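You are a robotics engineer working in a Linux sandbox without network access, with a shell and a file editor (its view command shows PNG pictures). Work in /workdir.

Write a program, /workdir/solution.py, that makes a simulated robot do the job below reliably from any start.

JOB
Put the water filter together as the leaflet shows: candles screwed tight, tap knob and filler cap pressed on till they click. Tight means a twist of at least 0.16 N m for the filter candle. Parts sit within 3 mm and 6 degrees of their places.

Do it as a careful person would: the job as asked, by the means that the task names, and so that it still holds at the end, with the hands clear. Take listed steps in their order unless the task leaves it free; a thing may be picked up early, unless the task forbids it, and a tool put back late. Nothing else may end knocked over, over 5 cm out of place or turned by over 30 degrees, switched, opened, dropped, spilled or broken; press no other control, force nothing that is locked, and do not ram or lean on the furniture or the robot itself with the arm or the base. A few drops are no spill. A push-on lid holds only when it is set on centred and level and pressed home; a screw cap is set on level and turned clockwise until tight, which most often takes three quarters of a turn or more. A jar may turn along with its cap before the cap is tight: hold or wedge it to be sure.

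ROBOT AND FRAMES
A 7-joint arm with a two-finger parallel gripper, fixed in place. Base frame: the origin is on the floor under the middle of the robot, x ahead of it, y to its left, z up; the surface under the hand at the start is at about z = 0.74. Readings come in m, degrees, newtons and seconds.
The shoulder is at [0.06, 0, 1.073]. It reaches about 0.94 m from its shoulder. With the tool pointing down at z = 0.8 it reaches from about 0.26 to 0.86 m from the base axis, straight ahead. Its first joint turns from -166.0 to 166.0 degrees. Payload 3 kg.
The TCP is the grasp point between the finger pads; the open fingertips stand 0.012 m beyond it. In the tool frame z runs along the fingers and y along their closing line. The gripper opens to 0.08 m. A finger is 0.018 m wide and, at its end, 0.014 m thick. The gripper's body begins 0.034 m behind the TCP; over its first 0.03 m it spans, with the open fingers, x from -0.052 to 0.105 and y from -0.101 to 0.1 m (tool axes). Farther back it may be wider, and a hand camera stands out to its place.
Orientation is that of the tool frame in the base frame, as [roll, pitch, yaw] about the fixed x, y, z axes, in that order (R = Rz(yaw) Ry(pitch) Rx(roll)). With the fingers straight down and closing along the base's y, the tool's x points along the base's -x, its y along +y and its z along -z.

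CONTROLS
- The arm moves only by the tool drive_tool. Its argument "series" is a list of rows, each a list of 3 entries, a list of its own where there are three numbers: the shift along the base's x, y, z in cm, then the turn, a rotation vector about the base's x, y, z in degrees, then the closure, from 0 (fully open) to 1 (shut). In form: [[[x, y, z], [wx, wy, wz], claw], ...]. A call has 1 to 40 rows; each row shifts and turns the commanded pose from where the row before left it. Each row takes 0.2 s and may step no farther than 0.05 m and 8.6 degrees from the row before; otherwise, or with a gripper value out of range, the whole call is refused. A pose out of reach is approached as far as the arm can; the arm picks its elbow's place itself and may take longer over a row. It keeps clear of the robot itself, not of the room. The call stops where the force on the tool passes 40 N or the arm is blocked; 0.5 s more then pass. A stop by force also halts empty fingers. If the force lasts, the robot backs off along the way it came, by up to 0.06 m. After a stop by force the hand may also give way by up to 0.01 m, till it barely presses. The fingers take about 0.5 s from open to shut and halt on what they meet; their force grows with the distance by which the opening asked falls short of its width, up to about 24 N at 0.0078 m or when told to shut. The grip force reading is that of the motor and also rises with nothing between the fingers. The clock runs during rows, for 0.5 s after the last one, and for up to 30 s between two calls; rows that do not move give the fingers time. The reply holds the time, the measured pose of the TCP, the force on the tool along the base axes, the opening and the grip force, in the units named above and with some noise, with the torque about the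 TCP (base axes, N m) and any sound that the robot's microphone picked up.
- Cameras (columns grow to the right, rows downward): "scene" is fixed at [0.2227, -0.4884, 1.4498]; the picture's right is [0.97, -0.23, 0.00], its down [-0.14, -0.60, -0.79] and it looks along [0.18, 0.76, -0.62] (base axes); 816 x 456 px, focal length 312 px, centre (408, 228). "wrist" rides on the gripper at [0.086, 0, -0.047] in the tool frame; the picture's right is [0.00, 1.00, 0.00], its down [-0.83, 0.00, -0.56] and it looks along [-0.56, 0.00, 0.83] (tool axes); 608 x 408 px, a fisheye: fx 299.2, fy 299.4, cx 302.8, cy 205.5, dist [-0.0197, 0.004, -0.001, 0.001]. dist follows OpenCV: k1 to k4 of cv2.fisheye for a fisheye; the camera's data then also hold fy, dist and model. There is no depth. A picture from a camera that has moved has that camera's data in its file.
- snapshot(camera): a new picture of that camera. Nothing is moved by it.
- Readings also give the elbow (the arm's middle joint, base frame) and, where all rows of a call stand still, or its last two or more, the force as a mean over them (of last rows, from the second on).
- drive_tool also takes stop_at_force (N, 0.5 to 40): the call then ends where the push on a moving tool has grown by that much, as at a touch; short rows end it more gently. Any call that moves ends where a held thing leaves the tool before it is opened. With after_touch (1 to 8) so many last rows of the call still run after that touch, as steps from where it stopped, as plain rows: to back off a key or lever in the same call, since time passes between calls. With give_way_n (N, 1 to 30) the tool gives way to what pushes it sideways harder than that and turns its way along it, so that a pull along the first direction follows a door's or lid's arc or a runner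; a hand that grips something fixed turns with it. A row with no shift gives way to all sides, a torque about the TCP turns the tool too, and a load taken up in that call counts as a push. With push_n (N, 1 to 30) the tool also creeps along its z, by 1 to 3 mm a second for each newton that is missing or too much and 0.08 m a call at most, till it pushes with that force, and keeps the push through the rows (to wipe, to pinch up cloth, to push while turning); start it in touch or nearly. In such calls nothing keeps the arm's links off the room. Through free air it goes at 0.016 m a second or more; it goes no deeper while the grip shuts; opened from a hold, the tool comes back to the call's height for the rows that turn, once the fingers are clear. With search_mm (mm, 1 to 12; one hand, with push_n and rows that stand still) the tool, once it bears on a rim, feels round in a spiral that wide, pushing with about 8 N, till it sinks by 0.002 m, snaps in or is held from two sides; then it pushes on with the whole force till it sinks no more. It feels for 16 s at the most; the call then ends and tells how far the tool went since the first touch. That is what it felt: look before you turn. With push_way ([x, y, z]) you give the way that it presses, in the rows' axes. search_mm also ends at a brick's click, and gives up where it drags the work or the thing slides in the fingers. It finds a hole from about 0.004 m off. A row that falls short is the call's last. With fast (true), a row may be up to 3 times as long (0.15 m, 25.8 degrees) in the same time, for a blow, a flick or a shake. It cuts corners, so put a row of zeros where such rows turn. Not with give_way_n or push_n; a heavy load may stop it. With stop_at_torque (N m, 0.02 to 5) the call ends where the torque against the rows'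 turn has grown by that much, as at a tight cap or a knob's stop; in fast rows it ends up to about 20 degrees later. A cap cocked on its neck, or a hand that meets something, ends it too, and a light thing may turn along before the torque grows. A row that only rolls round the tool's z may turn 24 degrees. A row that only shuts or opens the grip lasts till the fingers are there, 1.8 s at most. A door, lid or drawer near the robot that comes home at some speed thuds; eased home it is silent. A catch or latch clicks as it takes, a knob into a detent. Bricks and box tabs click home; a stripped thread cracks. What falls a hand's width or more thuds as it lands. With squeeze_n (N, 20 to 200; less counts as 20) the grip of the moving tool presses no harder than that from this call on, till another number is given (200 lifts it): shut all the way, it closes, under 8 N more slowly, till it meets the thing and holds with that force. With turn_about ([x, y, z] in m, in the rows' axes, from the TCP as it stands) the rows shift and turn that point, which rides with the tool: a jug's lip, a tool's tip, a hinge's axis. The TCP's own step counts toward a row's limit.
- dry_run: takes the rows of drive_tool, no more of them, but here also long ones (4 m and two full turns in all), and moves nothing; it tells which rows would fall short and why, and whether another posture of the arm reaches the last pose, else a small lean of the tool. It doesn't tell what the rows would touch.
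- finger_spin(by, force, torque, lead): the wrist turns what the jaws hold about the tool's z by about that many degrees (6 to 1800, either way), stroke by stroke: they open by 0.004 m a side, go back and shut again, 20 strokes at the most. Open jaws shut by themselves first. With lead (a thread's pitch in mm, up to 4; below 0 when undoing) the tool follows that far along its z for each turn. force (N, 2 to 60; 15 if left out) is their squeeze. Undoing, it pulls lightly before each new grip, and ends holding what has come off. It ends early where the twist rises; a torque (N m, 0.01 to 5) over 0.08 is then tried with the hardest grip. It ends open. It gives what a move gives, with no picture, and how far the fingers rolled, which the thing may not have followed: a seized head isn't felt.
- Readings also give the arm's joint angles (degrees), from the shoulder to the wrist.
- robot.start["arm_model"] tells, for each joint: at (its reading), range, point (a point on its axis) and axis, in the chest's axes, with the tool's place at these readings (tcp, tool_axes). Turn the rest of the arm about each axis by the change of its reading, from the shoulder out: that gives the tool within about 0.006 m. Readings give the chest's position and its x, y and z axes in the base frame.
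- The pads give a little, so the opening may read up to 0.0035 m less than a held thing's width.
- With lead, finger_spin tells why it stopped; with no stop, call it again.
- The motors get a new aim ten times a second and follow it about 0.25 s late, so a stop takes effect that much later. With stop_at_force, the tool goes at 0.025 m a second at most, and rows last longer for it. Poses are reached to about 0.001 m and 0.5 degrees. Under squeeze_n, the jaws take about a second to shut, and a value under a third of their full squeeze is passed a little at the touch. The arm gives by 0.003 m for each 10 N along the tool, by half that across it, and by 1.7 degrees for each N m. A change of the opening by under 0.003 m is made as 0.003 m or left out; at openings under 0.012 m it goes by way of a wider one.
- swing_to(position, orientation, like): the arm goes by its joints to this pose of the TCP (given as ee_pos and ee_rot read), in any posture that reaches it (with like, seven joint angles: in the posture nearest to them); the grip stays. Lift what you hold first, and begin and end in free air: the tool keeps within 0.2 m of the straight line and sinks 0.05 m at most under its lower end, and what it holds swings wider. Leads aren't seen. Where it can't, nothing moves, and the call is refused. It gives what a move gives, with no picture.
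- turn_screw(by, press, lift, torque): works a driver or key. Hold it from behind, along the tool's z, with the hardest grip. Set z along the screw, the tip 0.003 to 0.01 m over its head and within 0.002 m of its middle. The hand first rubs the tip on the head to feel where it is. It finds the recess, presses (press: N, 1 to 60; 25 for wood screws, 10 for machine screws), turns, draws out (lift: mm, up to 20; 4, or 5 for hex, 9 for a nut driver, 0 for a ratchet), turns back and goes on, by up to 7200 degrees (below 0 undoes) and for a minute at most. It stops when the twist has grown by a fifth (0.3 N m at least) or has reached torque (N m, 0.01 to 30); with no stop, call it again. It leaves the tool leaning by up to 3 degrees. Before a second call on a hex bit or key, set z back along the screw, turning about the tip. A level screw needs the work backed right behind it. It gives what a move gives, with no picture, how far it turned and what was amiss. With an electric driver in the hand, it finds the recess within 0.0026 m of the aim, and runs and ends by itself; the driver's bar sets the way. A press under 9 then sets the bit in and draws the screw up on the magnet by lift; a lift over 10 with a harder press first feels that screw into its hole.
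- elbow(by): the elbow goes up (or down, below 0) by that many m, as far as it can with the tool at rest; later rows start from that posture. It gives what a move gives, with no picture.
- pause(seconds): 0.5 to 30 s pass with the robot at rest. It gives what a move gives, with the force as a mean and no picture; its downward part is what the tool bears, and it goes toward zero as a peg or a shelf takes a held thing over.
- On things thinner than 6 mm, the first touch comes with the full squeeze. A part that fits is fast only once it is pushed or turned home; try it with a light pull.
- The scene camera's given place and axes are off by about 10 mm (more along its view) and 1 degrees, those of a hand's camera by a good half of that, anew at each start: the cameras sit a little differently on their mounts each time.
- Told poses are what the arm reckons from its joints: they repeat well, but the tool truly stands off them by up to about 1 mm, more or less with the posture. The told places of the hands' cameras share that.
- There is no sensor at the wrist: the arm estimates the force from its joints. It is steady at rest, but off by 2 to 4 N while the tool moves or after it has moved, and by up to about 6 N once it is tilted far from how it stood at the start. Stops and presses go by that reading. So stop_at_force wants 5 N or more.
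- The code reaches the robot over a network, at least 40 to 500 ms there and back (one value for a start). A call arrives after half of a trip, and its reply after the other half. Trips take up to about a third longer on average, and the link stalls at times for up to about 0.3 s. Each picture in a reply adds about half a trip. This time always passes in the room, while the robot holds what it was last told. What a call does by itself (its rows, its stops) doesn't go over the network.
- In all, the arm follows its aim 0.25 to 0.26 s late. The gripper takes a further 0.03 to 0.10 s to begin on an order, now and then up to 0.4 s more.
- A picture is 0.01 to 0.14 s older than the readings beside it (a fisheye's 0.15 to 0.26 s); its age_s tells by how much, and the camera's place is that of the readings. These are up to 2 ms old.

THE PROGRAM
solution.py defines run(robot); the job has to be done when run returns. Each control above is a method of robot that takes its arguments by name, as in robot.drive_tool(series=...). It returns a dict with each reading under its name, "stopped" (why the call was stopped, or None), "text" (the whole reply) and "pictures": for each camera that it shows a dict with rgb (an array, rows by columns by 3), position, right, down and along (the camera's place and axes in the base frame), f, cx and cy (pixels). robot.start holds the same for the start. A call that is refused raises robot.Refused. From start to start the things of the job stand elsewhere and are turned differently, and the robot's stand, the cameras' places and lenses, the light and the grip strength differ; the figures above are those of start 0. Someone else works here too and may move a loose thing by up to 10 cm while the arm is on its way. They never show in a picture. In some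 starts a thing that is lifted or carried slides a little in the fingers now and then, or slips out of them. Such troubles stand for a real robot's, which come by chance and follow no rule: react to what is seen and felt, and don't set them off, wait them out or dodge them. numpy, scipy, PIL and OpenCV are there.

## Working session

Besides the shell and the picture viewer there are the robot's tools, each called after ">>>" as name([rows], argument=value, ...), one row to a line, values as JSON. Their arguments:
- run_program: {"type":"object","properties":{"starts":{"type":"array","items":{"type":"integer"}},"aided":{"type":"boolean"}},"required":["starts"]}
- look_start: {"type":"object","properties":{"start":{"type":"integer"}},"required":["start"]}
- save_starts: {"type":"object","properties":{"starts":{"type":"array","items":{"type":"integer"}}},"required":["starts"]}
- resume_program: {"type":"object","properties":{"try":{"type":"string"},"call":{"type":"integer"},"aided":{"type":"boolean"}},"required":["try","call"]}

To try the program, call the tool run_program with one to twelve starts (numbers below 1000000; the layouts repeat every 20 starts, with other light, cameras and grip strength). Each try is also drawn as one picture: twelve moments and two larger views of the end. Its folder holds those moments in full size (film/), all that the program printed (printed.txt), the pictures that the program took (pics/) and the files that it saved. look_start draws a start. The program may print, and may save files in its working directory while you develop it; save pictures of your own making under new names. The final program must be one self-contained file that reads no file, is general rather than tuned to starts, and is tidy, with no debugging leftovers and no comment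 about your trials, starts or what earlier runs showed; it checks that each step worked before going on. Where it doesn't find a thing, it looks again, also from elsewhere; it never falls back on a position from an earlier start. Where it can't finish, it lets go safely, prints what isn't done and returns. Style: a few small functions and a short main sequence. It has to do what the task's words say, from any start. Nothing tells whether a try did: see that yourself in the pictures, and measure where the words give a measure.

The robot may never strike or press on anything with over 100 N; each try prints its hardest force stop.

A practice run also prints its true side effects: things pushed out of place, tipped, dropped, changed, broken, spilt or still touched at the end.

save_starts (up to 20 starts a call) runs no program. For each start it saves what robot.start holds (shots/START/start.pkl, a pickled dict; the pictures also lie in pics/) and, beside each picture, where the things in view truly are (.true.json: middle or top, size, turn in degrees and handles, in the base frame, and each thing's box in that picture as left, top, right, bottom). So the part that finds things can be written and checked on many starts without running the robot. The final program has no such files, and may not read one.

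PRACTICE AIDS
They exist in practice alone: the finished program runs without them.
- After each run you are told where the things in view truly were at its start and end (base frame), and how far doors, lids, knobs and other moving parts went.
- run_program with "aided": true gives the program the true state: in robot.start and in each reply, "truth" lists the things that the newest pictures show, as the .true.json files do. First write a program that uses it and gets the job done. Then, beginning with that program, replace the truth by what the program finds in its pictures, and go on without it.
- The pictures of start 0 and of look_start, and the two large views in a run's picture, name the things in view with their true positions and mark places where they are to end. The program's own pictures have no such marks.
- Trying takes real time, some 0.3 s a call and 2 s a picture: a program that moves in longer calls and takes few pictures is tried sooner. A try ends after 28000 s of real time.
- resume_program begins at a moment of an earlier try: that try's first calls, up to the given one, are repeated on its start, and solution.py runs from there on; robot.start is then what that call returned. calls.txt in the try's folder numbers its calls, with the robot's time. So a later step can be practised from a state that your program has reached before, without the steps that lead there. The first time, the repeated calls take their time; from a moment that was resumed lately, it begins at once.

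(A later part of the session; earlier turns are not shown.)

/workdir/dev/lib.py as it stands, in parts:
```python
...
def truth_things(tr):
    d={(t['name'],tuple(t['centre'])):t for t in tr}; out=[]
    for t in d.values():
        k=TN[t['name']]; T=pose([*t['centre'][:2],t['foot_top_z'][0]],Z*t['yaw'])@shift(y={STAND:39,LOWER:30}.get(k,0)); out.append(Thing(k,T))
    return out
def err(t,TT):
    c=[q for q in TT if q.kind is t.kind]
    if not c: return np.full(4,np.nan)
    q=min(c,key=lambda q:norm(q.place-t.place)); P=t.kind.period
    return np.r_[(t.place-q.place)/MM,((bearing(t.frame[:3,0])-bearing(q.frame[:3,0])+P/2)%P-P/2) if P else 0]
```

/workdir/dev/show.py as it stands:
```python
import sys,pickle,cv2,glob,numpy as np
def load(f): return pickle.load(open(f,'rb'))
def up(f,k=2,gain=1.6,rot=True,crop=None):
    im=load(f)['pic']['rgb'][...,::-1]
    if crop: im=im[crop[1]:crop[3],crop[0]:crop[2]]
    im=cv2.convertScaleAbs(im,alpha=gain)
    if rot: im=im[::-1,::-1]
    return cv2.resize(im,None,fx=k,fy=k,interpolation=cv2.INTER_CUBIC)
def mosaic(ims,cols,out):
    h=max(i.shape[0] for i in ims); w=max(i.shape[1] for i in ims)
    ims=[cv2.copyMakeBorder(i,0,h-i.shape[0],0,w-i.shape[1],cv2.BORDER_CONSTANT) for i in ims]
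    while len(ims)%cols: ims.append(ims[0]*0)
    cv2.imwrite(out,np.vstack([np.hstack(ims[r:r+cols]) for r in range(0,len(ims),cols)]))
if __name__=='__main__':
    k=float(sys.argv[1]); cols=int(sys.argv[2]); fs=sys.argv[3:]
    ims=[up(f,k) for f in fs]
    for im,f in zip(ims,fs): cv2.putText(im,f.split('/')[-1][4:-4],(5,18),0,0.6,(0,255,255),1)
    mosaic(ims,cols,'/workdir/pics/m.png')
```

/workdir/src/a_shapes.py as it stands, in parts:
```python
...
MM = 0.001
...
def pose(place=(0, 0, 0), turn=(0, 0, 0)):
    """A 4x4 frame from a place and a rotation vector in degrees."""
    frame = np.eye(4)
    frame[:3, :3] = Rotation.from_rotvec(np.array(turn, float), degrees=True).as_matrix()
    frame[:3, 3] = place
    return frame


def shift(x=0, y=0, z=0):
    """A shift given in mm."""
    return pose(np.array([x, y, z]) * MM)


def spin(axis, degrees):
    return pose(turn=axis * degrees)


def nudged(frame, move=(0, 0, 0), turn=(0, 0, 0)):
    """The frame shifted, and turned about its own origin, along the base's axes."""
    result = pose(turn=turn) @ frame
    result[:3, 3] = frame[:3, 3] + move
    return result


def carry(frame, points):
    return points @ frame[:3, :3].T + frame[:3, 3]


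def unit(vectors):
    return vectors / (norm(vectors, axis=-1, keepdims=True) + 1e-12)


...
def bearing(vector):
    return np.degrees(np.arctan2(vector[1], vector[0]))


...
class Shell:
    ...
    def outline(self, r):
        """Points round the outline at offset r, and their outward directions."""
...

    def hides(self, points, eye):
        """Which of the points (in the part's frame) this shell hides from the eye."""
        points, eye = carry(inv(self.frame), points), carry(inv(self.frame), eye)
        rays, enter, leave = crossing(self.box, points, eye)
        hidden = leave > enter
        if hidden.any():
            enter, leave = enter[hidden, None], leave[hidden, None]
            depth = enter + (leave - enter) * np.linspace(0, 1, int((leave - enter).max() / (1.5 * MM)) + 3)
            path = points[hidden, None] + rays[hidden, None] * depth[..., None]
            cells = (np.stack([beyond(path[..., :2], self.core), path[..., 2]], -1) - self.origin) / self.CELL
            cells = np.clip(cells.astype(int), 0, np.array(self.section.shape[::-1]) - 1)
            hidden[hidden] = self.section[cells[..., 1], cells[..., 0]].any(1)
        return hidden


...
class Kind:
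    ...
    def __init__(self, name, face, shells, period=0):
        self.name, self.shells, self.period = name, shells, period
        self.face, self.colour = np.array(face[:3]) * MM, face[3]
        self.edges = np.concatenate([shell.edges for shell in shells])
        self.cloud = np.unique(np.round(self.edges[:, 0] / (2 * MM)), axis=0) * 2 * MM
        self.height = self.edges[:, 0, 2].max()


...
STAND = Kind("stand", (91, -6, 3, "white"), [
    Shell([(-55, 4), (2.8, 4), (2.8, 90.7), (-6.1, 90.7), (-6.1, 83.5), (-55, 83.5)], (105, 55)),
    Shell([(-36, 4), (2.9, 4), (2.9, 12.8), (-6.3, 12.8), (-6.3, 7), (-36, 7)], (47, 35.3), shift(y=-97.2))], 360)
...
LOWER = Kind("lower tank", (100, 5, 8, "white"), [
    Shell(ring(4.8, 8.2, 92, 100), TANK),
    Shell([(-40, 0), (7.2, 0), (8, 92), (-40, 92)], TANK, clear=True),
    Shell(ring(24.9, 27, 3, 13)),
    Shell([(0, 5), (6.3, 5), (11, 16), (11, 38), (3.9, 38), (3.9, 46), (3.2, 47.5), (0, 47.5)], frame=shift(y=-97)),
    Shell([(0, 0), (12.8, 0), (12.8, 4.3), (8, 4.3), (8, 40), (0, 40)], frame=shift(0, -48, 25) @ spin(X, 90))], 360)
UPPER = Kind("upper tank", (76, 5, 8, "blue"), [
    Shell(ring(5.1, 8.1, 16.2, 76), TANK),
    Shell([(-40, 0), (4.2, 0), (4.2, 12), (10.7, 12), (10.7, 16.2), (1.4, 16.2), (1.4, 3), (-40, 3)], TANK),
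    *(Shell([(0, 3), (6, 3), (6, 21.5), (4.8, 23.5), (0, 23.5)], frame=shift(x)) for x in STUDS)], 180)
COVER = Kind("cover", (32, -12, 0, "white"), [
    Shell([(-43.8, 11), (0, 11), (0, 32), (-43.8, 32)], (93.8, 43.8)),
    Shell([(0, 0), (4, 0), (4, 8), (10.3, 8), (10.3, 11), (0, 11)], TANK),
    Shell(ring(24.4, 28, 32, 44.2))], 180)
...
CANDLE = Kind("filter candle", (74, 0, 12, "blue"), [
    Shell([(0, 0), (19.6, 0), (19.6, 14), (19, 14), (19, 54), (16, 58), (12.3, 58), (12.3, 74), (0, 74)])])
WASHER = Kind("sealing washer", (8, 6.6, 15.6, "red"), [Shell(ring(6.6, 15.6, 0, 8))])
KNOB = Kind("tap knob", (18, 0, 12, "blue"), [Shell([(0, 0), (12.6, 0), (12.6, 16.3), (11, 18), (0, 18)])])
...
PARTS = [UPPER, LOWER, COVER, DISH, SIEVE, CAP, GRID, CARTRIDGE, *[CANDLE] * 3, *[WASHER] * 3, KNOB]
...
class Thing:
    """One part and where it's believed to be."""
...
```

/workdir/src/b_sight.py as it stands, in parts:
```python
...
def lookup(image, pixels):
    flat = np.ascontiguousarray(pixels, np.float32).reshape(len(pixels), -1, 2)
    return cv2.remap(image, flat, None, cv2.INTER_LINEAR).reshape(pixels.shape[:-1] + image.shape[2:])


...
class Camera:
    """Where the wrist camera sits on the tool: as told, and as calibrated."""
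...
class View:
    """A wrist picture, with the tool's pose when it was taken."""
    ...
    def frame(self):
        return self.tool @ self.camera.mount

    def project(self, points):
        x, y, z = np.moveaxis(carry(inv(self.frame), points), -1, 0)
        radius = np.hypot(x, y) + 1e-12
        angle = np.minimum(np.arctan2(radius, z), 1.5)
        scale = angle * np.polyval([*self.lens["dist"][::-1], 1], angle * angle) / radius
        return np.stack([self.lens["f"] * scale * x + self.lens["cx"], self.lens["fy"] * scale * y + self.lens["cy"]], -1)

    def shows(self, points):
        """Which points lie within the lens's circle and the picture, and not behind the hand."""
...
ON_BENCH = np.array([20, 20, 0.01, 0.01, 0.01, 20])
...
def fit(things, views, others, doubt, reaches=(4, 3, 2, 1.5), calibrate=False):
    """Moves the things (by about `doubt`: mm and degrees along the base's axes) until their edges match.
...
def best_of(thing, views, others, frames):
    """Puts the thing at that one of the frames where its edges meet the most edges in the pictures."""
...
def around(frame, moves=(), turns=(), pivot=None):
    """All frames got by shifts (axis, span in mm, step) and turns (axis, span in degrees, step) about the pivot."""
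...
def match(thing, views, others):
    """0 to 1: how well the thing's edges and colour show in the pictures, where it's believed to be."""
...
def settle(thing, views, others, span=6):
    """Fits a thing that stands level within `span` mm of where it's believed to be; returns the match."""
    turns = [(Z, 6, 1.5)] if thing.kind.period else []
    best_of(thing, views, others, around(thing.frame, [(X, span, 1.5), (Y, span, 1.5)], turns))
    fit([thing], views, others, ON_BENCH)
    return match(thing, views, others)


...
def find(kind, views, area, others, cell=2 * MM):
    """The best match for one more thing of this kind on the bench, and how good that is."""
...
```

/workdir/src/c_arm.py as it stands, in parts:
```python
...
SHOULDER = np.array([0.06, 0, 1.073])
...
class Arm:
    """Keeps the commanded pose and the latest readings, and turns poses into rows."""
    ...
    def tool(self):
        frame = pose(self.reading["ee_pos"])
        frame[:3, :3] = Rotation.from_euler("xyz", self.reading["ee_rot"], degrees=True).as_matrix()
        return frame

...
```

```bash
cd /workdir; cat src/b_sight.py; cat src/c_arm.py; cat dev/collect.py; cat dev/t_survey.py; cat dev/lib.py
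```

```text
# ---------------------------------------------------------------- pictures

def camera_frame(picture):
    frame = pose(picture["position"])
    frame[:3, :3] = Rotation.from_matrix(np.array([picture[k] for k in ("right", "down", "along")]).T).as_matrix()
    return frame


def lookup(image, pixels):
    flat = np.ascontiguousarray(pixels, np.float32).reshape(len(pixels), -1, 2)
    return cv2.remap(image, flat, None, cv2.INTER_LINEAR).reshape(pixels.shape[:-1] + image.shape[2:])


def edge_field(image):
    """Per pixel, a vector at twice the angle of the colour gradient; its length nears 1 on a clear edge."""
    gx, gy = cv2.Sobel(image, -1, 1, 0, scale=1 / 8), cv2.Sobel(image, -1, 0, 1, scale=1 / 8)
    field = np.dstack([(gx * gx - gy * gy).sum(2), 2 * (gx * gy).sum(2)])
    return field / ((gx * gx + gy * gy).sum(2) + (0.035 * (image.mean(2) + 25)) ** 2)[..., None]


def doubled(normals):
    return np.stack([normals[..., 0] ** 2 - normals[..., 1] ** 2, 2 * normals[..., 0] * normals[..., 1]], -1)


def colour_maps(image):
    red, green, blue = np.moveaxis(np.log(image + 8), 2, 0)
    light = image.mean(2) / np.percentile(image.mean(2), 99)
    plain = ramp(red - blue, 0.2, 0.08) * ramp(blue - red, 0.55, 0.4) * ramp(green - red, 0.4, 0.28)
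    return {"blue": ramp(blue - red, 0.3, 0.5) * ramp(blue - green, 0.1, 0.22), "red": ramp(red - green, 0.5, 0.7),
            "green": ramp(green - red, 0.2, 0.4) * ramp(green - blue, 0.05, 0.2),
            "white": plain * ramp(light, 0.35, 0.6), "grey": plain * ramp(light, 0.65, 0.5),
            "wood": ramp(red - blue, 0.0, 0.12) * ramp(red - green, 0.6, 0.5) * ramp(light, 0.08, 0.14)}


class Camera:
    """Where the wrist camera sits on the tool: as told, and as calibrated."""

    def __init__(self, tool, picture):
        self.told = inv(tool) @ camera_frame(picture)
        self.mount = self.told.copy()


class View:
    """A wrist picture, with the tool's pose when it was taken."""

    def __init__(self, camera, picture, opening):
        self.camera, self.lens, self.opening = camera, picture, opening
        self.tool = camera_frame(picture) @ inv(camera.told)
        self.image = cv2.GaussianBlur(picture["rgb"].astype(np.float32), (0, 0), 0.7)
        self.field, self.colours = edge_field(self.image), colour_maps(self.image)

    @property
    def frame(self):
        return self.tool @ self.camera.mount

    def project(self, points):
        x, y, z = np.moveaxis(carry(inv(self.frame), points), -1, 0)
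        radius = np.hypot(x, y) + 1e-12
        angle = np.minimum(np.arctan2(radius, z), 1.5)
        scale = angle * np.polyval([*self.lens["dist"][::-1], 1], angle * angle) / radius
        return np.stack([self.lens["f"] * scale * x + self.lens["cx"], self.lens["fy"] * scale * y + self.lens["cy"]], -1)

    def shows(self, points):
        """Which points lie within the lens's circle and the picture, and not behind the hand."""
        pixels = self.project(points)
        seen = (pixels > 5).all(1) & (pixels < np.array(self.image.shape[1::-1]) - 6).all(1)
        seen &= norm(pixels - [self.lens["cx"], self.lens["cy"]], axis=1) < 0.985 * self.lens["f"]
        local = carry(inv(self.tool), points)
        for box in hand_boxes(self.opening)[:5] + np.array([[-MM], [MM]]):
            _, enter, leave = crossing(box, local, self.camera.mount[:3, 3])
            seen &= leave <= enter
        return seen

    def edges_of(self, thing, others):
        """The thing's edge samples that this picture should show."""
        eye = carry(inv(thing.frame), self.frame[:3, 3])
        points, _, left, right = np.moveaxis(thing.kind.edges, 1, 0)
        front = [((eye - points) * side).sum(1) > 0 for side in (left, right)]
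        edges = thing.kind.edges[(front[0] != front[1]) | front[0] & ((left * right).sum(1) < 0.9)]
        points = carry(thing.frame, edges[:, 0] + 0.6 * MM * unit(edges[:, 2] + edges[:, 3]))
        seen = self.shows(points)
        for cover in [thing, *(other for other in others if other is not thing)]:
            back = inv(cover.frame)
            for shell in cover.kind.shells:
                if seen.any() and not shell.clear:
                    seen[seen] = ~shell.hides(carry(back, points[seen]), carry(back, self.frame[:3, 3]))
        return edges[seen]

    def trace(self, frame, edges):
        """Points, their pixels, the edges' normals there, and how a point's shift moves it along that normal."""
        points, tangents = carry(frame, edges[:, 0]), edges[:, 1] @ frame[:3, :3].T
        pixels = self.project(points)
        normals = unit(self.project(points + 1e-4 * tangents) - pixels)[:, ::-1] * [-1, 1]
        across = unit(np.cross(points - self.frame[:3, 3], tangents))
        gain = ((self.project(points + 1e-4 * across) - pixels) * normals).sum(1) / 1e-4
        return points, pixels, normals, across * gain[:, None]

    def nearest_edges(self, pixels, normals, reach):
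        """How far along each normal the picture's edge lies, and how clear that edge is."""
        steps = np.arange(-reach - 1, reach + 1.1, 0.5)
        lines = pixels[:, None] + normals[:, None] * steps[:, None]
        colours = sum(lookup(self.image, lines + side * normals[:, None, ::-1] * [-1, 1]) for side in (-1, 0, 1)) / 3
        slope = norm(colours[:, 2:] - colours[:, :-2], axis=2)
        before, middle, after = slope[:, :-2], slope[:, 1:-1], slope[:, 2:]
        merit = np.sqrt(middle) * (middle >= before) * (middle > after) * np.exp(-(steps[2:-2] / reach) ** 2)
        best = np.arange(len(pixels)), merit.argmax(1)
        bend = np.minimum(before[best] - 2 * middle[best] + after[best], -1e-6)
        offsets = steps[2:-2][best[1]] + np.clip(0.25 * (before[best] - after[best]) / bend, -0.25, 0.25)
        return offsets, ramp(middle[best] / (colours[:, 2:-2][best].mean(1) + 20), 0.03, 0.11) * (merit[best] > 0)


# ---------------------------------------------------------------- fitting shapes to pictures

ON_BENCH = np.array([20, 20, 0.01, 0.01, 0.01, 20])
MOUNT_DOUBT = np.array([5, 5, 5, 0.6, 0.6, 0.6])
STEP = np.array([MM] * 3 + [np.pi / 180] * 3)


def fit(things, views, others, doubt, reaches=(4, 3, 2, 1.5), calibrate=False):
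    """Moves the things (by about `doubt`: mm and degrees along the base's axes) until their edges match.
    With `calibrate`, the camera's mount and the bench's height are fitted as well."""
    size = 6 * len(things)
    prior = 1 / np.r_[np.tile(doubt, len(things)), np.r_[MOUNT_DOUBT, 10] * (1 if calibrate else 1e-4)] ** 2
    for k, thing in enumerate(things):
        prior[6 * k + 5] += 0 if thing.kind.period else 1e6
    moved = np.zeros(size + 7)
    seen = [[view.edges_of(thing, others) for view in views] for thing in things]
    for reach in reaches:
        blocks = [edge_equations(thing, view, edges, reach, 6 * k, size)
                  for k, thing in enumerate(things) for view, edges in zip(views, seen[k]) if len(edges)]
        if not blocks:
            return
        rows, offsets, clarity = (np.concatenate(part) for part in zip(*blocks))
        step = np.zeros(size + 7)
        for _ in range(6):
            weights = 0.3 * clarity / (1 + ((offsets - rows @ step) / (0.3 * reach)) ** 2)
            step = np.linalg.solve(rows.T @ (rows * weights[:, None]) + np.diag(prior), rows.T @ (weights * offsets) - prior * moved)
        moved += step
        for k, thing in enumerate(things):
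            thing.frame = nudged(thing.frame, (step[6 * k:6 * k + 3] + step[-1] * Z) * MM, step[6 * k + 3:6 * k + 6])
        if calibrate:
            views[0].camera.mount = views[0].camera.mount @ pose(step[size:size + 3] * MM, step[size + 3:size + 6])


def edge_equations(thing, view, edges, reach, column, size):
    points, pixels, normals, gain = view.trace(thing.frame, edges)
    rows = np.zeros((len(edges), size + 7))
    rows[:, column:column + 6] = np.c_[gain, np.cross(points - thing.place, gain)] * STEP
    axes = view.frame[:3, :3]
    rows[:, size:size + 6] = -np.c_[gain @ axes, np.cross(points - view.frame[:3, 3], gain) @ axes] * STEP
    rows[:, -1] = gain[:, 2] * MM
    return (rows, *view.nearest_edges(pixels, normals, reach))


def best_of(thing, views, others, frames):
    """Puts the thing at that one of the frames where its edges meet the most edges in the pictures."""
    frames, merit = np.array(frames), np.zeros(len(frames))
    for view in views:
        edges = view.edges_of(thing, others)
        if len(edges):
            thinned = edges[::len(edges) // 200 + 1]
            normals = view.trace(thing.frame, thinned)[2]
            pixels = view.project(thinned[:, 0] @ frames[:, :3, :3].transpose(0, 2, 1) + frames[:, None, :3, 3])
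            merit += len(edges) * (lookup(view.field, pixels) * doubled(normals)).sum(2).mean(1)
    thing.frame = frames[merit.argmax()]


def around(frame, moves=(), turns=(), pivot=None):
    """All frames got by shifts (axis, span in mm, step) and turns (axis, span in degrees, step) about the pivot."""
    def sums(spans):
        ranges = [np.outer(np.arange(-(span // step), span // step + 1) * step, axis) for axis, span, step in spans]
        return np.array([sum(choice, np.zeros(3)) for choice in itertools.product(*ranges)])
    centre = pose(frame[:3, 3] if pivot is None else pivot)
    turned = np.array([centre @ pose(turn=turn) @ inv(centre) @ frame for turn in sums(turns)])
    frames = np.tile(turned, (len(sums(moves)), 1, 1))
    frames[:, :3, 3] += np.repeat(sums(moves), len(turned), 0) * MM
    return frames


def face_points(kind, share):
    z, inner, outer = kind.face
    points, out = kind.shells[0].outline(inner + share * (outer - inner))
    return np.c_[points, np.full(len(points), z)], out


def match(thing, views, others):
    """0 to 1: how well the thing's edges and colour show in the pictures, where it's believed to be."""
    hits, tints = [], []
    for view in views:
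        edges = view.edges_of(thing, others)
        if len(edges):
            _, pixels, normals, _ = view.trace(thing.frame, edges)
            offsets, clarity = view.nearest_edges(pixels, normals, 2)
            along = ramp((lookup(view.field, pixels) * doubled(normals)).sum(1), 0.1, 0.4)
            hits.extend(along * (clarity > 0) * ramp(np.abs(offsets), 1.5, 0.8))
        points = carry(thing.frame, face_points(thing.kind, 0.5)[0])
        if len(edges) > 20 and view.shows(points).any():
            tints.extend(lookup(view.colours[thing.kind.colour], view.project(points[view.shows(points)])))
    return np.mean(hits) * ramp(np.mean(tints), 0, 0.35) if len(hits) > 20 and tints else 0.0


def settle(thing, views, others, span=6):
    """Fits a thing that stands level within `span` mm of where it's believed to be; returns the match."""
    turns = [(Z, 6, 1.5)] if thing.kind.period else []
    best_of(thing, views, others, around(thing.frame, [(X, span, 1.5), (Y, span, 1.5)], turns))
    fit([thing], views, others, ON_BENCH)
    return match(thing, views, others)


# ---------------------------------------------------------------- finding parts on the bench

def plan_view(views, area, cell, z, colour):
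    """Colour and edge maps of the level z, fused from the pictures, over an area (frame, width, depth)."""
    frame, width, depth = area
    x, y = np.meshgrid(np.arange(-width / 2, width / 2, cell), np.arange(-depth / 2, depth / 2, cell))
    points = carry(frame, np.dstack([x, y, np.full_like(x, z)]))
    total, count = 0, 0
    for view in views:
        pixels, coarse = view.project(points), points[::4, ::4]
        seen = view.shows(coarse.reshape(-1, 3)).reshape(coarse.shape[:2]).astype(np.uint8)
        seen = cv2.resize(cv2.erode(seen, np.ones((3, 3))), x.shape[::-1])
        weight = (seen / norm(points - view.frame[:3, 3], axis=2) ** 2)[..., None]
        layers = np.dstack([lookup(view.colours[colour], pixels), edge_field(lookup(view.image, pixels))])
        total, count = total + weight * layers, count + weight
    return points, np.float32(total / (count + 1))


def candidates(kind, views, area, cell, count):
    """The frames where the kind's face shows best."""
    points, layers = plan_view(views, area, cell, kind.face[0], kind.colour)
    (rim, out), face = face_points(kind, 1), np.vstack([face_points(kind, share)[0] for share in (0.3, 0.5, 0.7)])
    half = int(norm(rim[:, :2], axis=1).max() / cell) + 2

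    def response(layer, turn, spots, weights):
        kernel = np.zeros((2 * half + 1,) * 2, np.float32)
        cells = np.round(carry(turn, spots) / cell).astype(int) + half
        np.add.at(kernel, (cells[:, 1], cells[:, 0]), weights / len(spots))
        return cv2.filter2D(layers[..., layer], -1, cv2.GaussianBlur(kernel, (3, 3), 0.7), borderType=cv2.BORDER_CONSTANT)

    turns, merit = [spin(Z, yaw) for yaw in (range(-90, 90, 3) if kind.period else [0])], []
    for turn in turns:
        angles = doubled(out @ turn[:2, :2].T)
        edge = response(1, turn, rim, angles[:, 0]) + response(2, turn, rim, angles[:, 1])
        merit.append(np.maximum(edge, 0) * np.minimum(response(0, turn, face, 1), 0.6))
    best, turn_at = np.max(merit, 0), np.argmax(merit, 0)
    for _ in range(count):
        row, column = np.unravel_index(best.argmax(), best.shape)
        if best[row, column] < 0.02:
            return
        frame = area[0] @ turns[turn_at[row, column]]
        frame[:3, 3] = points[row, column] - kind.face[0] * Z
        yield from [frame, frame @ spin(Z, 180)][:1 + (kind.period == 360)]
        cv2.circle(best, (int(column), int(row)), int(0.012 / cell), 0, -1)


def overlaps(a, b):
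    def enters(thing, other):
        shell = other.kind.shells[0]
        return beyond(carry(inv(other.frame), thing.cloud())[:, :2], shell.core).min() < shell.profile[:, 0].max() - 6 * MM
    return norm((a.place - b.place)[:2]) < 0.01 or enters(a, b) or enters(b, a)


def find(kind, views, area, others, cell=2 * MM):
    """The best match for one more thing of this kind on the bench, and how good that is."""
    best, best_match = None, 0
    things = (Thing(kind, frame) for frame in candidates(kind, views, area, cell, 20))
    free = (thing for thing in things if not any(overlaps(thing, other) for other in others))
    for thing in itertools.islice(free, 4):
        found = settle(thing, views, others)
        if found > best_match:
            best, best_match = thing, found
    return best, best_match


# ---------------------------------------------------------------- the arm

SHOULDER = np.array([0.06, 0, 1.073])
STRETCH = 0.711
STROKE = 0.08


def facing(place, heading, lean=0):
    """A tool pose, fingers down, whose camera looks towards `heading`; `lean` tips the fingers that way."""
    return pose(place) @ spin(Z, heading) @ spin(Y, 180 - lean)


def wrist_turn(tool):
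    """The tool's heading from straight outward, counted the way the last joint gets there."""
    return (bearing(-tool[:3, 0]) - bearing(tool[:3, 3] - SHOULDER) + 135) % 360 - 135


def stretch(tool):
    """How far the wrist's centre is from the shoulder."""
    flange = tool[:3, 3] - 0.207 * tool[:3, 2] - SHOULDER
    return norm(flange - 0.088 * unit(flange - tool[:3, 2] * (flange @ tool[:3, 2])))


def leg(start, goal, speed):
    """Poses from start to goal, eased at both ends, a row apart."""
    move = goal[:3, 3] - start[:3, 3]
    swing = (bearing(goal[:3, 3] - SHOULDER) - bearing(start[:3, 3] - SHOULDER) + 180) % 360 - 180
    swing += wrist_turn(goal) - wrist_turn(start)
    tip = turn_between(start, spin(Z, -swing) @ goal)
    count = int(np.ceil(max(norm(move) / (0.2 * speed), (abs(swing) + norm(tip)) / 7.5, 0.01)))
    pace = np.minimum(np.minimum(np.arange(count + 2) + 1, np.arange(count + 2)[::-1] + 1), 2.0) if count > 1 else np.ones(1)
    shares = np.cumsum(pace) / pace.sum()
    return [nudged(nudged(start, move * s, tip * s), turn=Z * swing * s) for s in shares]


class Arm:
    """Keeps the commanded pose and the latest readings, and turns poses into rows."""

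    def __init__(self, robot):
        self.robot, self.reading, self.closure = robot, robot.start, 0.0
        self.aim = self.tool

    @property
    def tool(self):
        frame = pose(self.reading["ee_pos"])
        frame[:3, :3] = Rotation.from_euler("xyz", self.reading["ee_rot"], degrees=True).as_matrix()
        return frame

    @property
    def opening(self):
        return self.reading["opening"]

    def follow(self, poses, **options):
        """Drives through the poses; tells why it was stopped, or None."""
        for first in range(0, len(poses), 40):
            chain = [self.aim, *poses[first:first + 40]]
            series = [[((b - a)[:3, 3] * 100).tolist(), turn_between(a, b).tolist(), self.closure]
                      for a, b in zip(chain, chain[1:])]
            self.reading = self.robot.drive_tool(series=series, **options)
            self.aim = self.tool if self.reading["stopped"] else chain[-1]
            if self.reading["stopped"]:
                break
        return self.reading["stopped"]

    def move(self, *goals, speed=0.2, **options):
        poses = [step for a, b in zip([self.aim, *goals], goals) for step in leg(a, b, speed)]
        return self.follow(poses + poses[-1:] * 2, **options)


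import pickle
SURVEY = [((-210, -40, 270), 100, 0), ((-130, -60, 250), 5, -12), ((0, -170, 290), 90, 10), ((140, -110, 260), 175, 0), ((230, -130, 250), 90, -12), ((220, -130, 230), 20, 12)]
def run(robot):
    arm = Arm(robot); out = []
    def snap():
        r = robot.snapshot(camera="wrist"); out.append(dict(pic=r["pictures"]["wrist"], opening=arm.opening, tool=arm.tool)); TR.extend(r['truth'])
    TR = list(robot.start['truth'])
    az = bearing(arm.tool[:3, 3] - SHOULDER)
    p = SHOULDER + 0.42 * spin(Z, az)[:3, 0] + 0.03 * Z
    for h in (-45, 0, 45):
        arm.move(facing(p, az + h, 10)); snap()
    st = [t for t in TR if t['name'] == 'filter stand']
    S = pose([*st[0]['centre'][:2], 0.74], Z * st[0]['yaw']) @ shift(y=39)
    for q, h, l in SURVEY:
        arm.move(facing(carry(S, np.array(q) * MM), st[0]['yaw'] + h, l)); snap()
    pickle.dump(dict(views=out, truth=TR, start={k: v for k, v in robot.start.items()}), open('survey.pkl', 'wb'))
from lib import *
class R: pass
for run in sys.argv[1:]:
    D=pickle.load(open(run+'/survey.pkl','rb')); r=R(); r.start=D['start']; arm=Arm(r)
    cam=Camera(arm.tool,D['start']['pictures']['wrist']); V=[View(cam,v['pic'],v['opening']) for v in D['views']]; TT=truth_things(D['truth'])
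    t0=time.time()
    az=bearing(arm.tool[:3,3]-SHOULDER); area=(pose([0.06,0,0.74],Z*(az-90))@shift(y=550),1.6,0.8)
    stand,m=find(STAND,V[:3],area,[],4*MM); print(run,'stand %.2f'%m,err(stand,TT).round(1),'%.1fs'%(time.time()-t0))
    views=V[3:]; settle(stand,views,[],15)
    fit([stand],views,[],ON_BENCH,(12,10,8,6,4,3,2),True); print(' stand calib %.2f'%match(stand,views,[]),err(stand,TT).round(1),(inv(cam.told)@cam.mount)[:3,3].round(4),'%.1fs'%(time.time()-t0))
    things=[stand]; area=(stand.frame@shift(20,-20),1.0,0.56)
    for k in PARTS:
        t,m=find(k,views,area,things)
        if t is None: print('  MISSING',k.name); continue
        t.m=m; things.append(t)
    fit(things,views,things,ON_BENCH,(3,2,1.5,1.5),True)
    d=inv(cam.told)@cam.mount; print(' mount',(d[:3,3]/MM).round(2),turn_between(np.eye(4),d).round(2),'z %.4f'%stand.place[2],'%.1fs'%(time.time()-t0))
    E=np.array([err(t,TT) for t in things]); print(' mean',E.mean(0).round(2),'max',abs(E-E.mean(0)*[1,1,1,0]).max(0).round(1))
    print(' ',' '.join('%s %.2f'%(t.kind.name.split()[-1][:4],match(t,views,things))+('!!' if norm(e[:2])>3 or abs(e[3])>2 else '') for t,e in zip(things,E)))
    mosaic([draw(v,things,k=1.1) for v in views],3,'/workdir/pics/m.png')
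    pickle.dump((cam.mount,[(t.kind.name,t.frame) for t in things]),open(run+'/fit.pkl','wb'))
import os,sys,pickle,glob,time
for f in ('a_shapes','b_sight','c_arm'): exec(open(f'/workdir/src/{f}.py').read())
sys.path.insert(0,'/workdir/dev')
from show import mosaic
def draw(view,things,others=None,k=1.5,crop=None):
    im=(255*(view.lens['rgb'][...,::-1]/np.percentile(view.lens['rgb'],99.5)).clip(0,1)**0.75).astype('u1'); im=cv2.resize(im,None,fx=k,fy=k,interpolation=cv2.INTER_CUBIC); al=[]
    for t in things:
        e=view.edges_of(t,others if others is not None else things)
        if not len(e): continue
        for p in (view.project(carry(t.frame,e[:,0]))+0.5)*k-0.5: cv2.circle(im,(int(p[0]*16),int(p[1]*16)),int(6*k),(0,0,255),-1,cv2.LINE_AA,4); al.append(p)
    if crop and al:
        lo=np.maximum(np.min(al,0)-crop*k,0).astype(int); hi=(np.max(al,0)+crop*k).astype(int); im=im[lo[1]:hi[1],lo[0]:hi[0]]
    return im[::-1,::-1].copy()
TN={'filter stand':STAND,'drip dish':DISH,'drip grid':GRID,'clear lower tank':LOWER,'mineral cartridge':CARTRIDGE,'blue upper tank':UPPER,'red sealing washer':WASHER,'filter cover':COVER,'green filler sieve':SIEVE,'blue tap knob':KNOB,'filter candle':CANDLE,'blue filler cap':CAP}
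def truth_things(tr):
    d={(t['name'],tuple(t['centre'])):t for t in tr}; out=[]
    for t in d.values():
        k=TN[t['name']]; T=pose([*t['centre'][:2],t['foot_top_z'][0]],Z*t['yaw'])@shift(y={STAND:39,LOWER:30}.get(k,0)); out.append(Thing(k,T))
    return out
def err(t,TT):
    c=[q for q in TT if q.kind is t.kind]
    if not c: return np.full(4,np.nan)
    q=min(c,key=lambda q:norm(q.place-t.place)); P=t.kind.period
    return np.r_[(t.place-q.place)/MM,((bearing(t.frame[:3,0])-bearing(q.frame[:3,0])+P/2)%P-P/2) if P else 0]
```

View /workdir/start0/pics/000_scene.png

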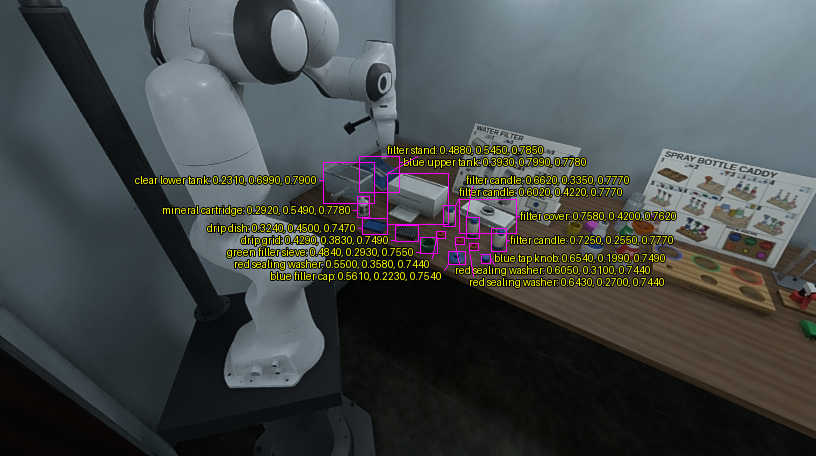

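```bash
cd /workdir/dev; python3 t_survey.py ../runs/007_start101 ../runs/007_start102 ../runs/007_start111
```

```text
../runs/007_start101 stand 0.60 [ -9.   -7.2  -0.  179.7] 1.3s
 stand calib 0.81 [  -1.2    0.3   -1.1 -180. ] [ 0.0052  0.0043 -0.005 ] 2.1s
 mount [ 4.36  4.95 -5.64] [ 0.11 -0.16 -0.35] z 0.7405 19.8s
 mean [ -1.47   0.39   0.5  -11.22] max [  1.3   0.5   0.  179.9]
  stan 0.76!! tank 0.76 tank 0.81 cove 0.84 dish 0.77 siev 0.87 cap 0.88 grid 0.82 cart 0.79 cand 0.79 cand 0.78 cand 0.76 wash 0.94 wash 0.93 wash 0.92 knob 0.84Traceback (most recent call last):
  File "/workdir/dev/t_survey.py", line 5, in <module>
    cam=Camera(arm.tool,D['start']['pictures']['wrist']); V=[View(cam,v['pic'],v['opening']) for v in D['views']]; TT=truth_things(D['truth'])
                                                                                                                      ~~~~~~~~~~~~^^^^^^^^^^^^
  File "/workdir/dev/lib.py", line 18, in truth_things
    k=TN[t['name']]; T=pose([*t['centre'][:2],t['foot_top_z'][0]],Z*t['yaw'])@shift(y={STAND:39,LOWER:30}.get(k,0)); out.append(Thing(k,T))
      ~~^^^^^^^^^^^
KeyError: 'water filter leaflet'
```

```bash
cd /workdir/dev; sed -i "s/        k=TN\[t\['name'\]\];/        if t['name'] not in TN: continue\n        k=TN[t['name']];/" lib.py; python3 t_survey.py ../runs/007_start102 ../runs/007_start111; python3 -c "
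import pickle
D=pickle.load(open('../runs/007_start111/survey.pkl','rb'))
for t in D['truth'][:4]: print(t)
print({k:(v if k not in('pictures','truth','arm_model','text') else '...') for k,v in D['start'].items()})
"
```

```text
../runs/007_start102 stand 0.58 [  5.6  -9.3   0.  179. ] 1.4s
 stand calib 0.79 [  1.8   0.6  -1.1 179.9] [ 0.008   0.0035 -0.0085] 2.3s
 mount [ 7.56  4.28 -9.34] [ 0.05  0.19 -0.47] z 0.7404 19.8s
 mean [  1.89   0.07   0.38 -11.29] max [  0.5   0.8   0.  180. ]
  stan 0.78!! tank 0.74 tank 0.80 cove 0.85 dish 0.77 siev 0.84 cap 0.86 grid 0.81 cart 0.75 cand 0.74 cand 0.73 cand 0.73 wash 0.94 wash 0.92 wash 0.91 knob 0.78
../runs/007_start111 stand 0.70 [  6.1  -1.7   0.  179.5] 1.6s
 stand calib 0.78 [  0.8  -0.3  -2.8 179.9] [ 0.0027 -0.0036  0.0004] 2.8s
 mount [ 2.22 -3.2  -0.15] [-0.07  0.16 -0.23] z 0.7385 22.4s
 mean [ 0.73 -0.12 -1.54 11.14] max [  0.9   0.9   0.  179.9]
  stan 0.77!! tank 0.67 tank 0.73 cove 0.86 dish 0.67 siev 0.79 cap 0.81 grid 0.80 cart 0.72 cand 0.71 cand 0.70 cand 0.69 wash 0.91 wash 0.91 wash 0.85 knob 0.85
{'name': 'drip dish', 'centre': [0.337, 0.47, 0.747], 'size': [0.08, 0.056, 0.014], 'yaw': -40.0, 'tilt': 0, 'foot_top_z': [0.74, 0.754]}
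{'name': 'drip grid', 'centre': [0.429, 0.405, 0.749], 'size': [0.072, 0.048, 0.019], 'yaw': -46.0, 'tilt': 0, 'foot_top_z': [0.74, 0.759]}
{'name': 'clear lower tank', 'centre': [0.183, 0.679, 0.79], 'size': [0.196, 0.156, 0.1], 'yaw': -40.0, 'tilt': 0, 'foot_top_z': [0.74, 0.84]}
{'name': 'mineral cartridge', 'centre': [0.275, 0.548, 0.778], 'size': [0.044, 0.044, 0.077], 'yaw': -33.0, 'tilt': 0, 'foot_top_z': [0.74, 0.817]}
{'stopped': None, 'text': '...', 't': 0.0, 'ee_pos': [0.4164, 0.2158, 1.0304], 'ee_rot': [180.0, 0.0, 180.0], 'ft_force': [0.0, 0.0, 0.0], 'wrist_torque': [0.0, 0.0, 0.0], 'opening': 0.08, 'finger_force': 0.1, 'joint angles': [30.7, -19.8, 0.5, 146.1, 0.2, 53.7, 31.1], 'elbow': [0.0341, -0.014, 1.3981], 'chest position': [0.0, 0.0001, 1.073], 'chest axes': [[1.0, 0.0004, 0.0], [-0.0004, 1.0, 0.0], [0.0, 0.0, 1.0]], 'truth': '...', 'pictures': '...', 'arm_model': '...'}
```

```bash
cd /workdir/dev; python3 - <<'E'
import re
s=open('../src/b_sight.py').read()
s=s.replace("        yield from [frame, frame @ spin(Z, 180)][:1 + (kind.period == 360)]\n","        yield frame\n")
open('../src/b_sight.py','w').write(s)
E
cat > t_cal.py <<'E'
from lib import *
class R: pass
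rng=np.random.default_rng(0)
def calibrate(stand,views):
    rows,places=[],[]
    for view in views:
        seen=Thing(STAND,stand.frame)
        best_of(seen,[view],[],around(seen.frame,[(axis,27,3) for axis in (X,Y,Z)]))
        fit([seen],[view],[],np.array([20,20,20,0.5,0.5,3]),(6,4,3))
        w=match(seen,[view],[])**2
        rows.append(w*np.c_[np.eye(3),-view.frame[:3,:3]]); places.append(w*(seen.place-stand.place))
    A=np.vstack([*rows,np.diag([0,0,.1,0,0,0])]); b=np.r_[np.concatenate(places),np.zeros(6)]
    s=np.linalg.lstsq(A,b,rcond=None)[0]
    stand.frame=nudged(stand.frame,s[:3]); views[0].camera.mount=views[0].camera.mount@pose(s[3:])
for run in sys.argv[2:]:
    D=pickle.load(open(run+'/survey.pkl','rb')); r=R(); r.start=D['start']; arm=Arm(r)
    cam=Camera(arm.tool,D['start']['pictures']['wrist']); V=[View(cam,v['pic'],v['opening']) for v in D['views']]; TT=truth_things(D['truth'])
    M=pickle.load(open(run+'/fit.pkl','rb'))[0]
    az=bearing(arm.tool[:3,3]-SHOULDER); area=(pose([0.06,0,0.74],Z*(az-90))@shift(y=550),1.6,0.8)
    out=[]; t0=time.time()
    for i in range(10):
        d=pose(unit(rng.normal(size=3))*0.02,rng.normal(size=3)*0.5); cam.mount=M@d
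        stand,m=find(STAND,V[:3],area,[],4*MM); e0=norm(err(stand,TT)[:2])
        views=V[3:]
        if sys.argv[1]=='a': settle(stand,views,[],15)
        else: calibrate(stand,views)
        e1=norm((inv(M)@cam.mount)[:3,3])/MM
        fit([stand],views,[],ON_BENCH,(12,10,8,6,4,3,2) if sys.argv[1]=='a' else (6,4,3,2),True)
        out.append('%.0f/%.0f/%.1f(%.2f)'%(e0,e1,norm((inv(M)@cam.mount)[:3,3])/MM,match(stand,views,[])))
    print(run,*out,'%.1fs'%((time.time()-t0)/10))
E
R="../runs/006_start9 ../runs/007_start101 ../runs/007_start102 ../runs/007_start111"; python3 t_cal.py a $R & python3 t_cal.py b $R > /tmp/b.txt; wait; cat /tmp/b.txt
```

```text
../runs/006_start9 12/20/1.4(0.86) 26/20/20.7(0.62) 21/20/8.8(0.64) 16/20/7.5(0.72) 20/20/1.2(0.86) 22/20/7.3(0.71) 25/20/1.4(0.86) 24/20/25.8(0.61) 29/20/20.3(0.62) 19/20/9.9(0.69) 2.0s
../runs/007_start101 22/20/1.5(0.87) 30/20/18.8(0.63) 14/20/1.7(0.87) 26/20/12.0(0.65) 19/20/5.8(0.76) 28/20/5.9(0.76) 6/20/1.2(0.87) 19/20/1.5(0.87) 22/20/5.7(0.77) 34/20/7.9(0.75) 1.8s
../runs/007_start102 35/20/20.9(0.62) 21/20/6.9(0.73) 32/20/21.0(0.62) 20/20/7.1(0.73) 12/20/0.6(0.86) 7/20/0.7(0.86) 18/20/0.8(0.86) 16/20/0.9(0.86) 24/20/19.8(0.62) 5/20/0.6(0.86) 1.8s
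../runs/007_start111 32/20/0.9(0.83) 27/20/12.7(0.59) 17/20/7.6(0.72) 21/20/6.7(0.70) 14/20/7.6(0.72) 21/20/7.4(0.68) 38/20/11.6(0.59) 12/20/0.5(0.83) 7/20/0.6(0.84) 29/20/12.5(0.61) 1.8s
../runs/006_start9 12/1/1.2(0.86) 26/4/1.2(0.86) 21/2/1.2(0.86) 16/6/1.1(0.86) 20/6/1.3(0.86) 22/1/1.2(0.86) 25/6/1.1(0.86) 24/6/1.2(0.86) 29/4/1.3(0.86) 19/4/1.2(0.86) 2.4s
../runs/007_start101 22/2/1.3(0.87) 30/7/1.3(0.87) 14/6/1.3(0.87) 26/1/1.3(0.87) 19/4/1.3(0.87) 28/4/1.3(0.87) 6/5/1.3(0.87) 19/8/1.3(0.87) 22/1/1.3(0.87) 34/4/1.3(0.87) 2.0s
../runs/007_start102 35/6/0.7(0.86) 21/4/0.8(0.86) 32/8/0.7(0.86) 20/1/0.7(0.87) 12/1/0.7(0.86) 7/2/0.7(0.86) 18/7/0.8(0.86) 16/5/7.4(0.75) 24/2/0.7(0.87) 5/6/0.7(0.87) 2.1s
../runs/007_start111 32/1/0.6(0.83) 27/5/0.6(0.83) 17/7/0.6(0.83) 21/5/0.6(0.83) 14/3/0.7(0.83) 21/4/0.6(0.83) 38/6/7.3(0.72) 12/4/0.6(0.83) 7/6/0.7(0.84) 29/9/0.7(0.83) 2.2s
```

```bash
cd /workdir; python3 - <<'E'
s=open('src/a_shapes.py').read()
s=s.replace('''    def hides(self, points, eye):''','''    def skin(self):
        """Points all over the surface, some 3 mm apart."""
        rounds = [np.linspace(start, end, int(norm(end - start) / (3 * MM)) + 1, endpoint=False)
                  for start, end in zip(self.profile, np.roll(self.profile, -1, 0))]
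        outlines = [(self.outline(r)[0], z) for r, z in np.vstack(rounds)]
        return carry(self.frame, np.vstack([np.c_[points, np.full(len(points), z)] for points, z in outlines]))

    def hides(self, points, eye):''')
s=s.replace('''        self.cloud = np.unique(np.round(self.edges[:, 0] / (2 * MM)), axis=0) * 2 * MM
        self.height = self.edges[:, 0, 2].max()
''','''        skin = np.vstack([shell.skin() for shell in shells])
        self.cloud = skin[np.unique(np.round(skin / (3 * MM)), axis=0, return_index=True)[1]]
        self.box = np.array([skin.min(0), skin.max(0)])
''')
open('src/a_shapes.py','w').write(s)
E
cd dev; cat > t_lay.py <<'E'
from lib import *
import json
def layout(n):
    tr=[]
    for f in glob.glob(f'/workdir/shots/{n}/pics/*.true.json'):
        j=json.load(open(f)); tr+= j if isinstance(j,list) else j['things']
    return tr
if __name__=='__main__':
    print({k.name:len(k.cloud) for k in [STAND,*PARTS]})
    for n in range(20):
        tr=layout(n); TT=truth_things(tr); st=[t for t in TT if t.kind is STAND]
        S=st[0].frame if st else pose([0.515,0.571,0.74],Z*-45)
        print(n,len(TT),' '.join('%s(%d,%d%s)'%(t.kind.name.split()[-1][:2] if t.kind not in(LOWER,UPPER) else t.kind.name[:2].upper(),*(carry(inv(S),t.place)[:2]/MM),',%d°'%(bearing(t.frame[:3,0])-bearing(S[:3,0])) if t.kind.period else '') for t in sorted(TT,key=lambda t:t.kind.name) if t.kind in (UPPER,LOWER,COVER,WASHER,CANDLE,KNOB)))
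E
head -c 600 ../shots/0/pics/000_scene.true.json; python3 t_lay.py
```

```text
{"time_s": 0.0, "things": [{"name": "drip dish", "centre": [0.324, 0.45, 0.747], "size": [0.08, 0.056, 0.014], "yaw": -34.0, "tilt": 0, "foot_top_z": [0.74, 0.754], "box": [362, 218, 387, 234]}, {"name": "drip grid", "centre": [0.429, 0.383, 0.749], "size": [0.072, 0.048, 0.019], "yaw": -34.0, "tilt": 0, "foot_top_z": [0.74, 0.759], "box": [395, 225, 418, 241]}, {"name": "clear lower tank", "centre": [0.231, 0.699, 0.79], "size": [0.196, 0.156, 0.1], "yaw": -44.0, "tilt": 0, "foot_top_z": [0.74, 0.84], "box": [323, 162, 374, 203]}, {"name": "mineral cartridge", "centre": [0.292, 0.549, 0.778],{'stand': 13885, 'upper tank': 12463, 'lower tank': 11470, 'cover': 7532, 'drip dish': 1590, 'filler sieve': 1242, 'filler cap': 707, 'drip grid': 1221, 'mineral cartridge': 1171, 'filter candle': 1054, 'sealing washer': 224, 'tap knob': 239}
0 16 co(279,63,-8°) ca(167,-45) ca(271,-64) ca(372,-76) LO(-291,-81,1°) wa(176,-127) wa(248,-122) wa(304,-123) kn(362,-166) UP(-246,73,-20°)
1 15 co(291,103,-11°) ca(193,-65) ca(277,-23) ca(367,-11) LO(-301,-104,-14°) wa(174,-149) wa(251,-92) wa(316,-106) kn(381,-190) UP(-304,56,-14°)
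2 15 co(246,47,-8°) ca(202,-77) ca(278,-70) ca(362,-57) LO(-313,-93,0°) wa(145,-138) wa(247,-134) wa(353,-113) kn(357,-235) UP(-277,101,26°)
3 16 co(294,83,-10°) ca(151,-70) ca(245,-41) ca(363,-55) LO(-301,-99,4°) wa(186,-132) wa(249,-120) wa(366,-116) kn(378,-168) UP(-229,120,5°)
4 16 co(271,105,-1°) ca(176,-46) ca(255,-62) ca(377,-47) LO(-291,-100,11°) wa(152,-150) wa(248,-130) wa(351,-168) kn(364,-109) UP(-235,63,-14°)
5 16 co(244,108,27°) ca(160,-75) ca(255,-46) ca(329,-61) LO(-295,-124,-11°) wa(181,-152) wa(253,-108) wa(295,-160) kn(370,-154) UP(-243,56,-19°)
6 16 co(254,109,7°) ca(191,-60) ca(256,-42) ca(374,-38) LO(-312,-107,21°) wa(177,-134) wa(248,-144) wa(303,-110) kn(381,-236) UP(-251,98,3°)
7 15 co(236,38,3°) ca(168,-67) ca(270,-72) ca(386,-31) LO(-295,-132,-7°) wa(178,-128) wa(247,-134) wa(330,-99) kn(394,-209) UP(-262,85,6°)
8 16 co(299,48,9°) ca(151,-70) ca(152,-7) ca(324,-62) LO(-298,-112,6°) wa(193,-150) wa(207,-219) wa(252,-109) kn(345,-191) UP(-237,74,-26°)
9 15 co(827,-364,-41°) ca(675,-308) ca(722,-408) ca(755,-531) LO(270,-28,-44°) wa(634,-355) wa(631,-434) wa(686,-494) kn(714,-591) UP(444,32,-38°)
10 16 co(242,104,0°) ca(157,-35) ca(268,-57) ca(352,-5) LO(-314,-137,6°) wa(188,-93) wa(267,-121) wa(350,-77) kn(412,-177) UP(-243,89,-20°)
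11 16 co(312,64,8°) ca(188,-78) ca(154,62) ca(309,-67) LO(-313,-130,5°) wa(173,-150) wa(224,-134) wa(374,-58) kn(369,-163) UP(-246,108,24°)
12 15 co(228,71,-3°) ca(150,-45) ca(241,-72) ca(386,-74) LO(-285,-87,3°) wa(176,-108) wa(323,-43) wa(249,-136) kn(400,-162) UP(-265,100,28°)
13 16 co(245,43,4°) ca(153,-73) ca(232,-73) ca(388,-54) LO(-302,-107,-13°) wa(174,-130) wa(309,-77) wa(319,-152) kn(376,-118) UP(-226,107,-3°)
14 16 co(321,44,-6°) ca(156,-8) ca(246,-65) ca(337,-62) LO(-310,-111,-8°) wa(145,-140) wa(173,-77) wa(347,-133) kn(410,-118) UP(-271,69,-19°)
15 15 co(284,70,-9°) ca(177,-50) ca(252,-47) ca(362,-48) LO(-224,-83,0°) wa(177,-118) wa(237,-138) wa(334,-126) kn(333,-193) UP(-296,86,-1°)
16 15 co(312,50,9°) ca(192,-79) ca(261,-56) ca(373,-53) LO(-313,-95,1°) wa(164,-137) wa(152,-6) wa(358,-120) kn(432,-113) UP(-315,67,26°)
17 15 co(250,90,6°) ca(156,-44) ca(224,-51) ca(383,-90) LO(-320,-82,3°) wa(152,-140) wa(217,-124) wa(304,-74) kn(351,-190) UP(-263,62,-10°)
18 16 co(246,42,0°) ca(165,-54) ca(250,-65) ca(377,-88) LO(-286,-121,-15°) wa(149,-143) wa(313,-53) wa(273,-135) kn(373,-210) UP(-288,55,2°)
19 15 co(188,140,6°) ca(199,-45) ca(284,19) ca(372,-13) LO(-294,-130,-10°) wa(154,-128) wa(309,-79) wa(239,-120) kn(363,-79) UP(-296,78,22°)
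```

```bash
cd /workdir/dev; cat > t_plan.py <<'E'
from lib import *
class R: pass
ims=[]
for run in sys.argv[1:]:
    D=pickle.load(open(run+'/survey.pkl','rb')); r=R(); r.start=D['start']; arm=Arm(r)
    cam=Camera(arm.tool,D['start']['pictures']['wrist']); V=[View(cam,v['pic'],v['opening']) for v in D['views']]
    cam.mount,th=pickle.load(open(run+'/fit.pkl','rb')); S=th[0][1]
    if S[:3,1]@(S[:3,3]-SHOULDER)<0: S=S@spin(Z,180)
    x,y=np.meshgrid(np.arange(-0.55,0.8,0.0018),np.arange(0.4,-0.35,-0.0018)); P=carry(S,np.dstack([x,y,0*x]))
    tot=0;cnt=0
    for v in V:
        seen=v.shows(P.reshape(-1,3)).reshape(x.shape); w=(seen/norm(P-v.frame[:3,3],axis=2)**12)[...,None]
        tot=tot+w*lookup(v.image,v.project(P)); cnt=cnt+w
    im=tot/(cnt+1e-9); im=(255*(im/np.percentile(im,99.5)).clip(0,1)**0.7).astype('u1')[...,::-1].copy()
    for u in np.arange(-0.5,0.8,0.1):
        for vv in np.arange(-0.3,0.4,0.1): cv2.circle(im,(int((u+0.55)/0.0018),int((0.4-vv)/0.0018)),2,(0,255,255) if abs(u)+abs(vv)>0.01 else (0,0,255),-1)
    ims.append(im)
mosaic(ims,2,'/workdir/pics/m.png')
E
python3 t_plan.py ../runs/006_start9 ../runs/007_start101 ../runs/007_start102 ../runs/007_start111
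```

```text
(no output)
```

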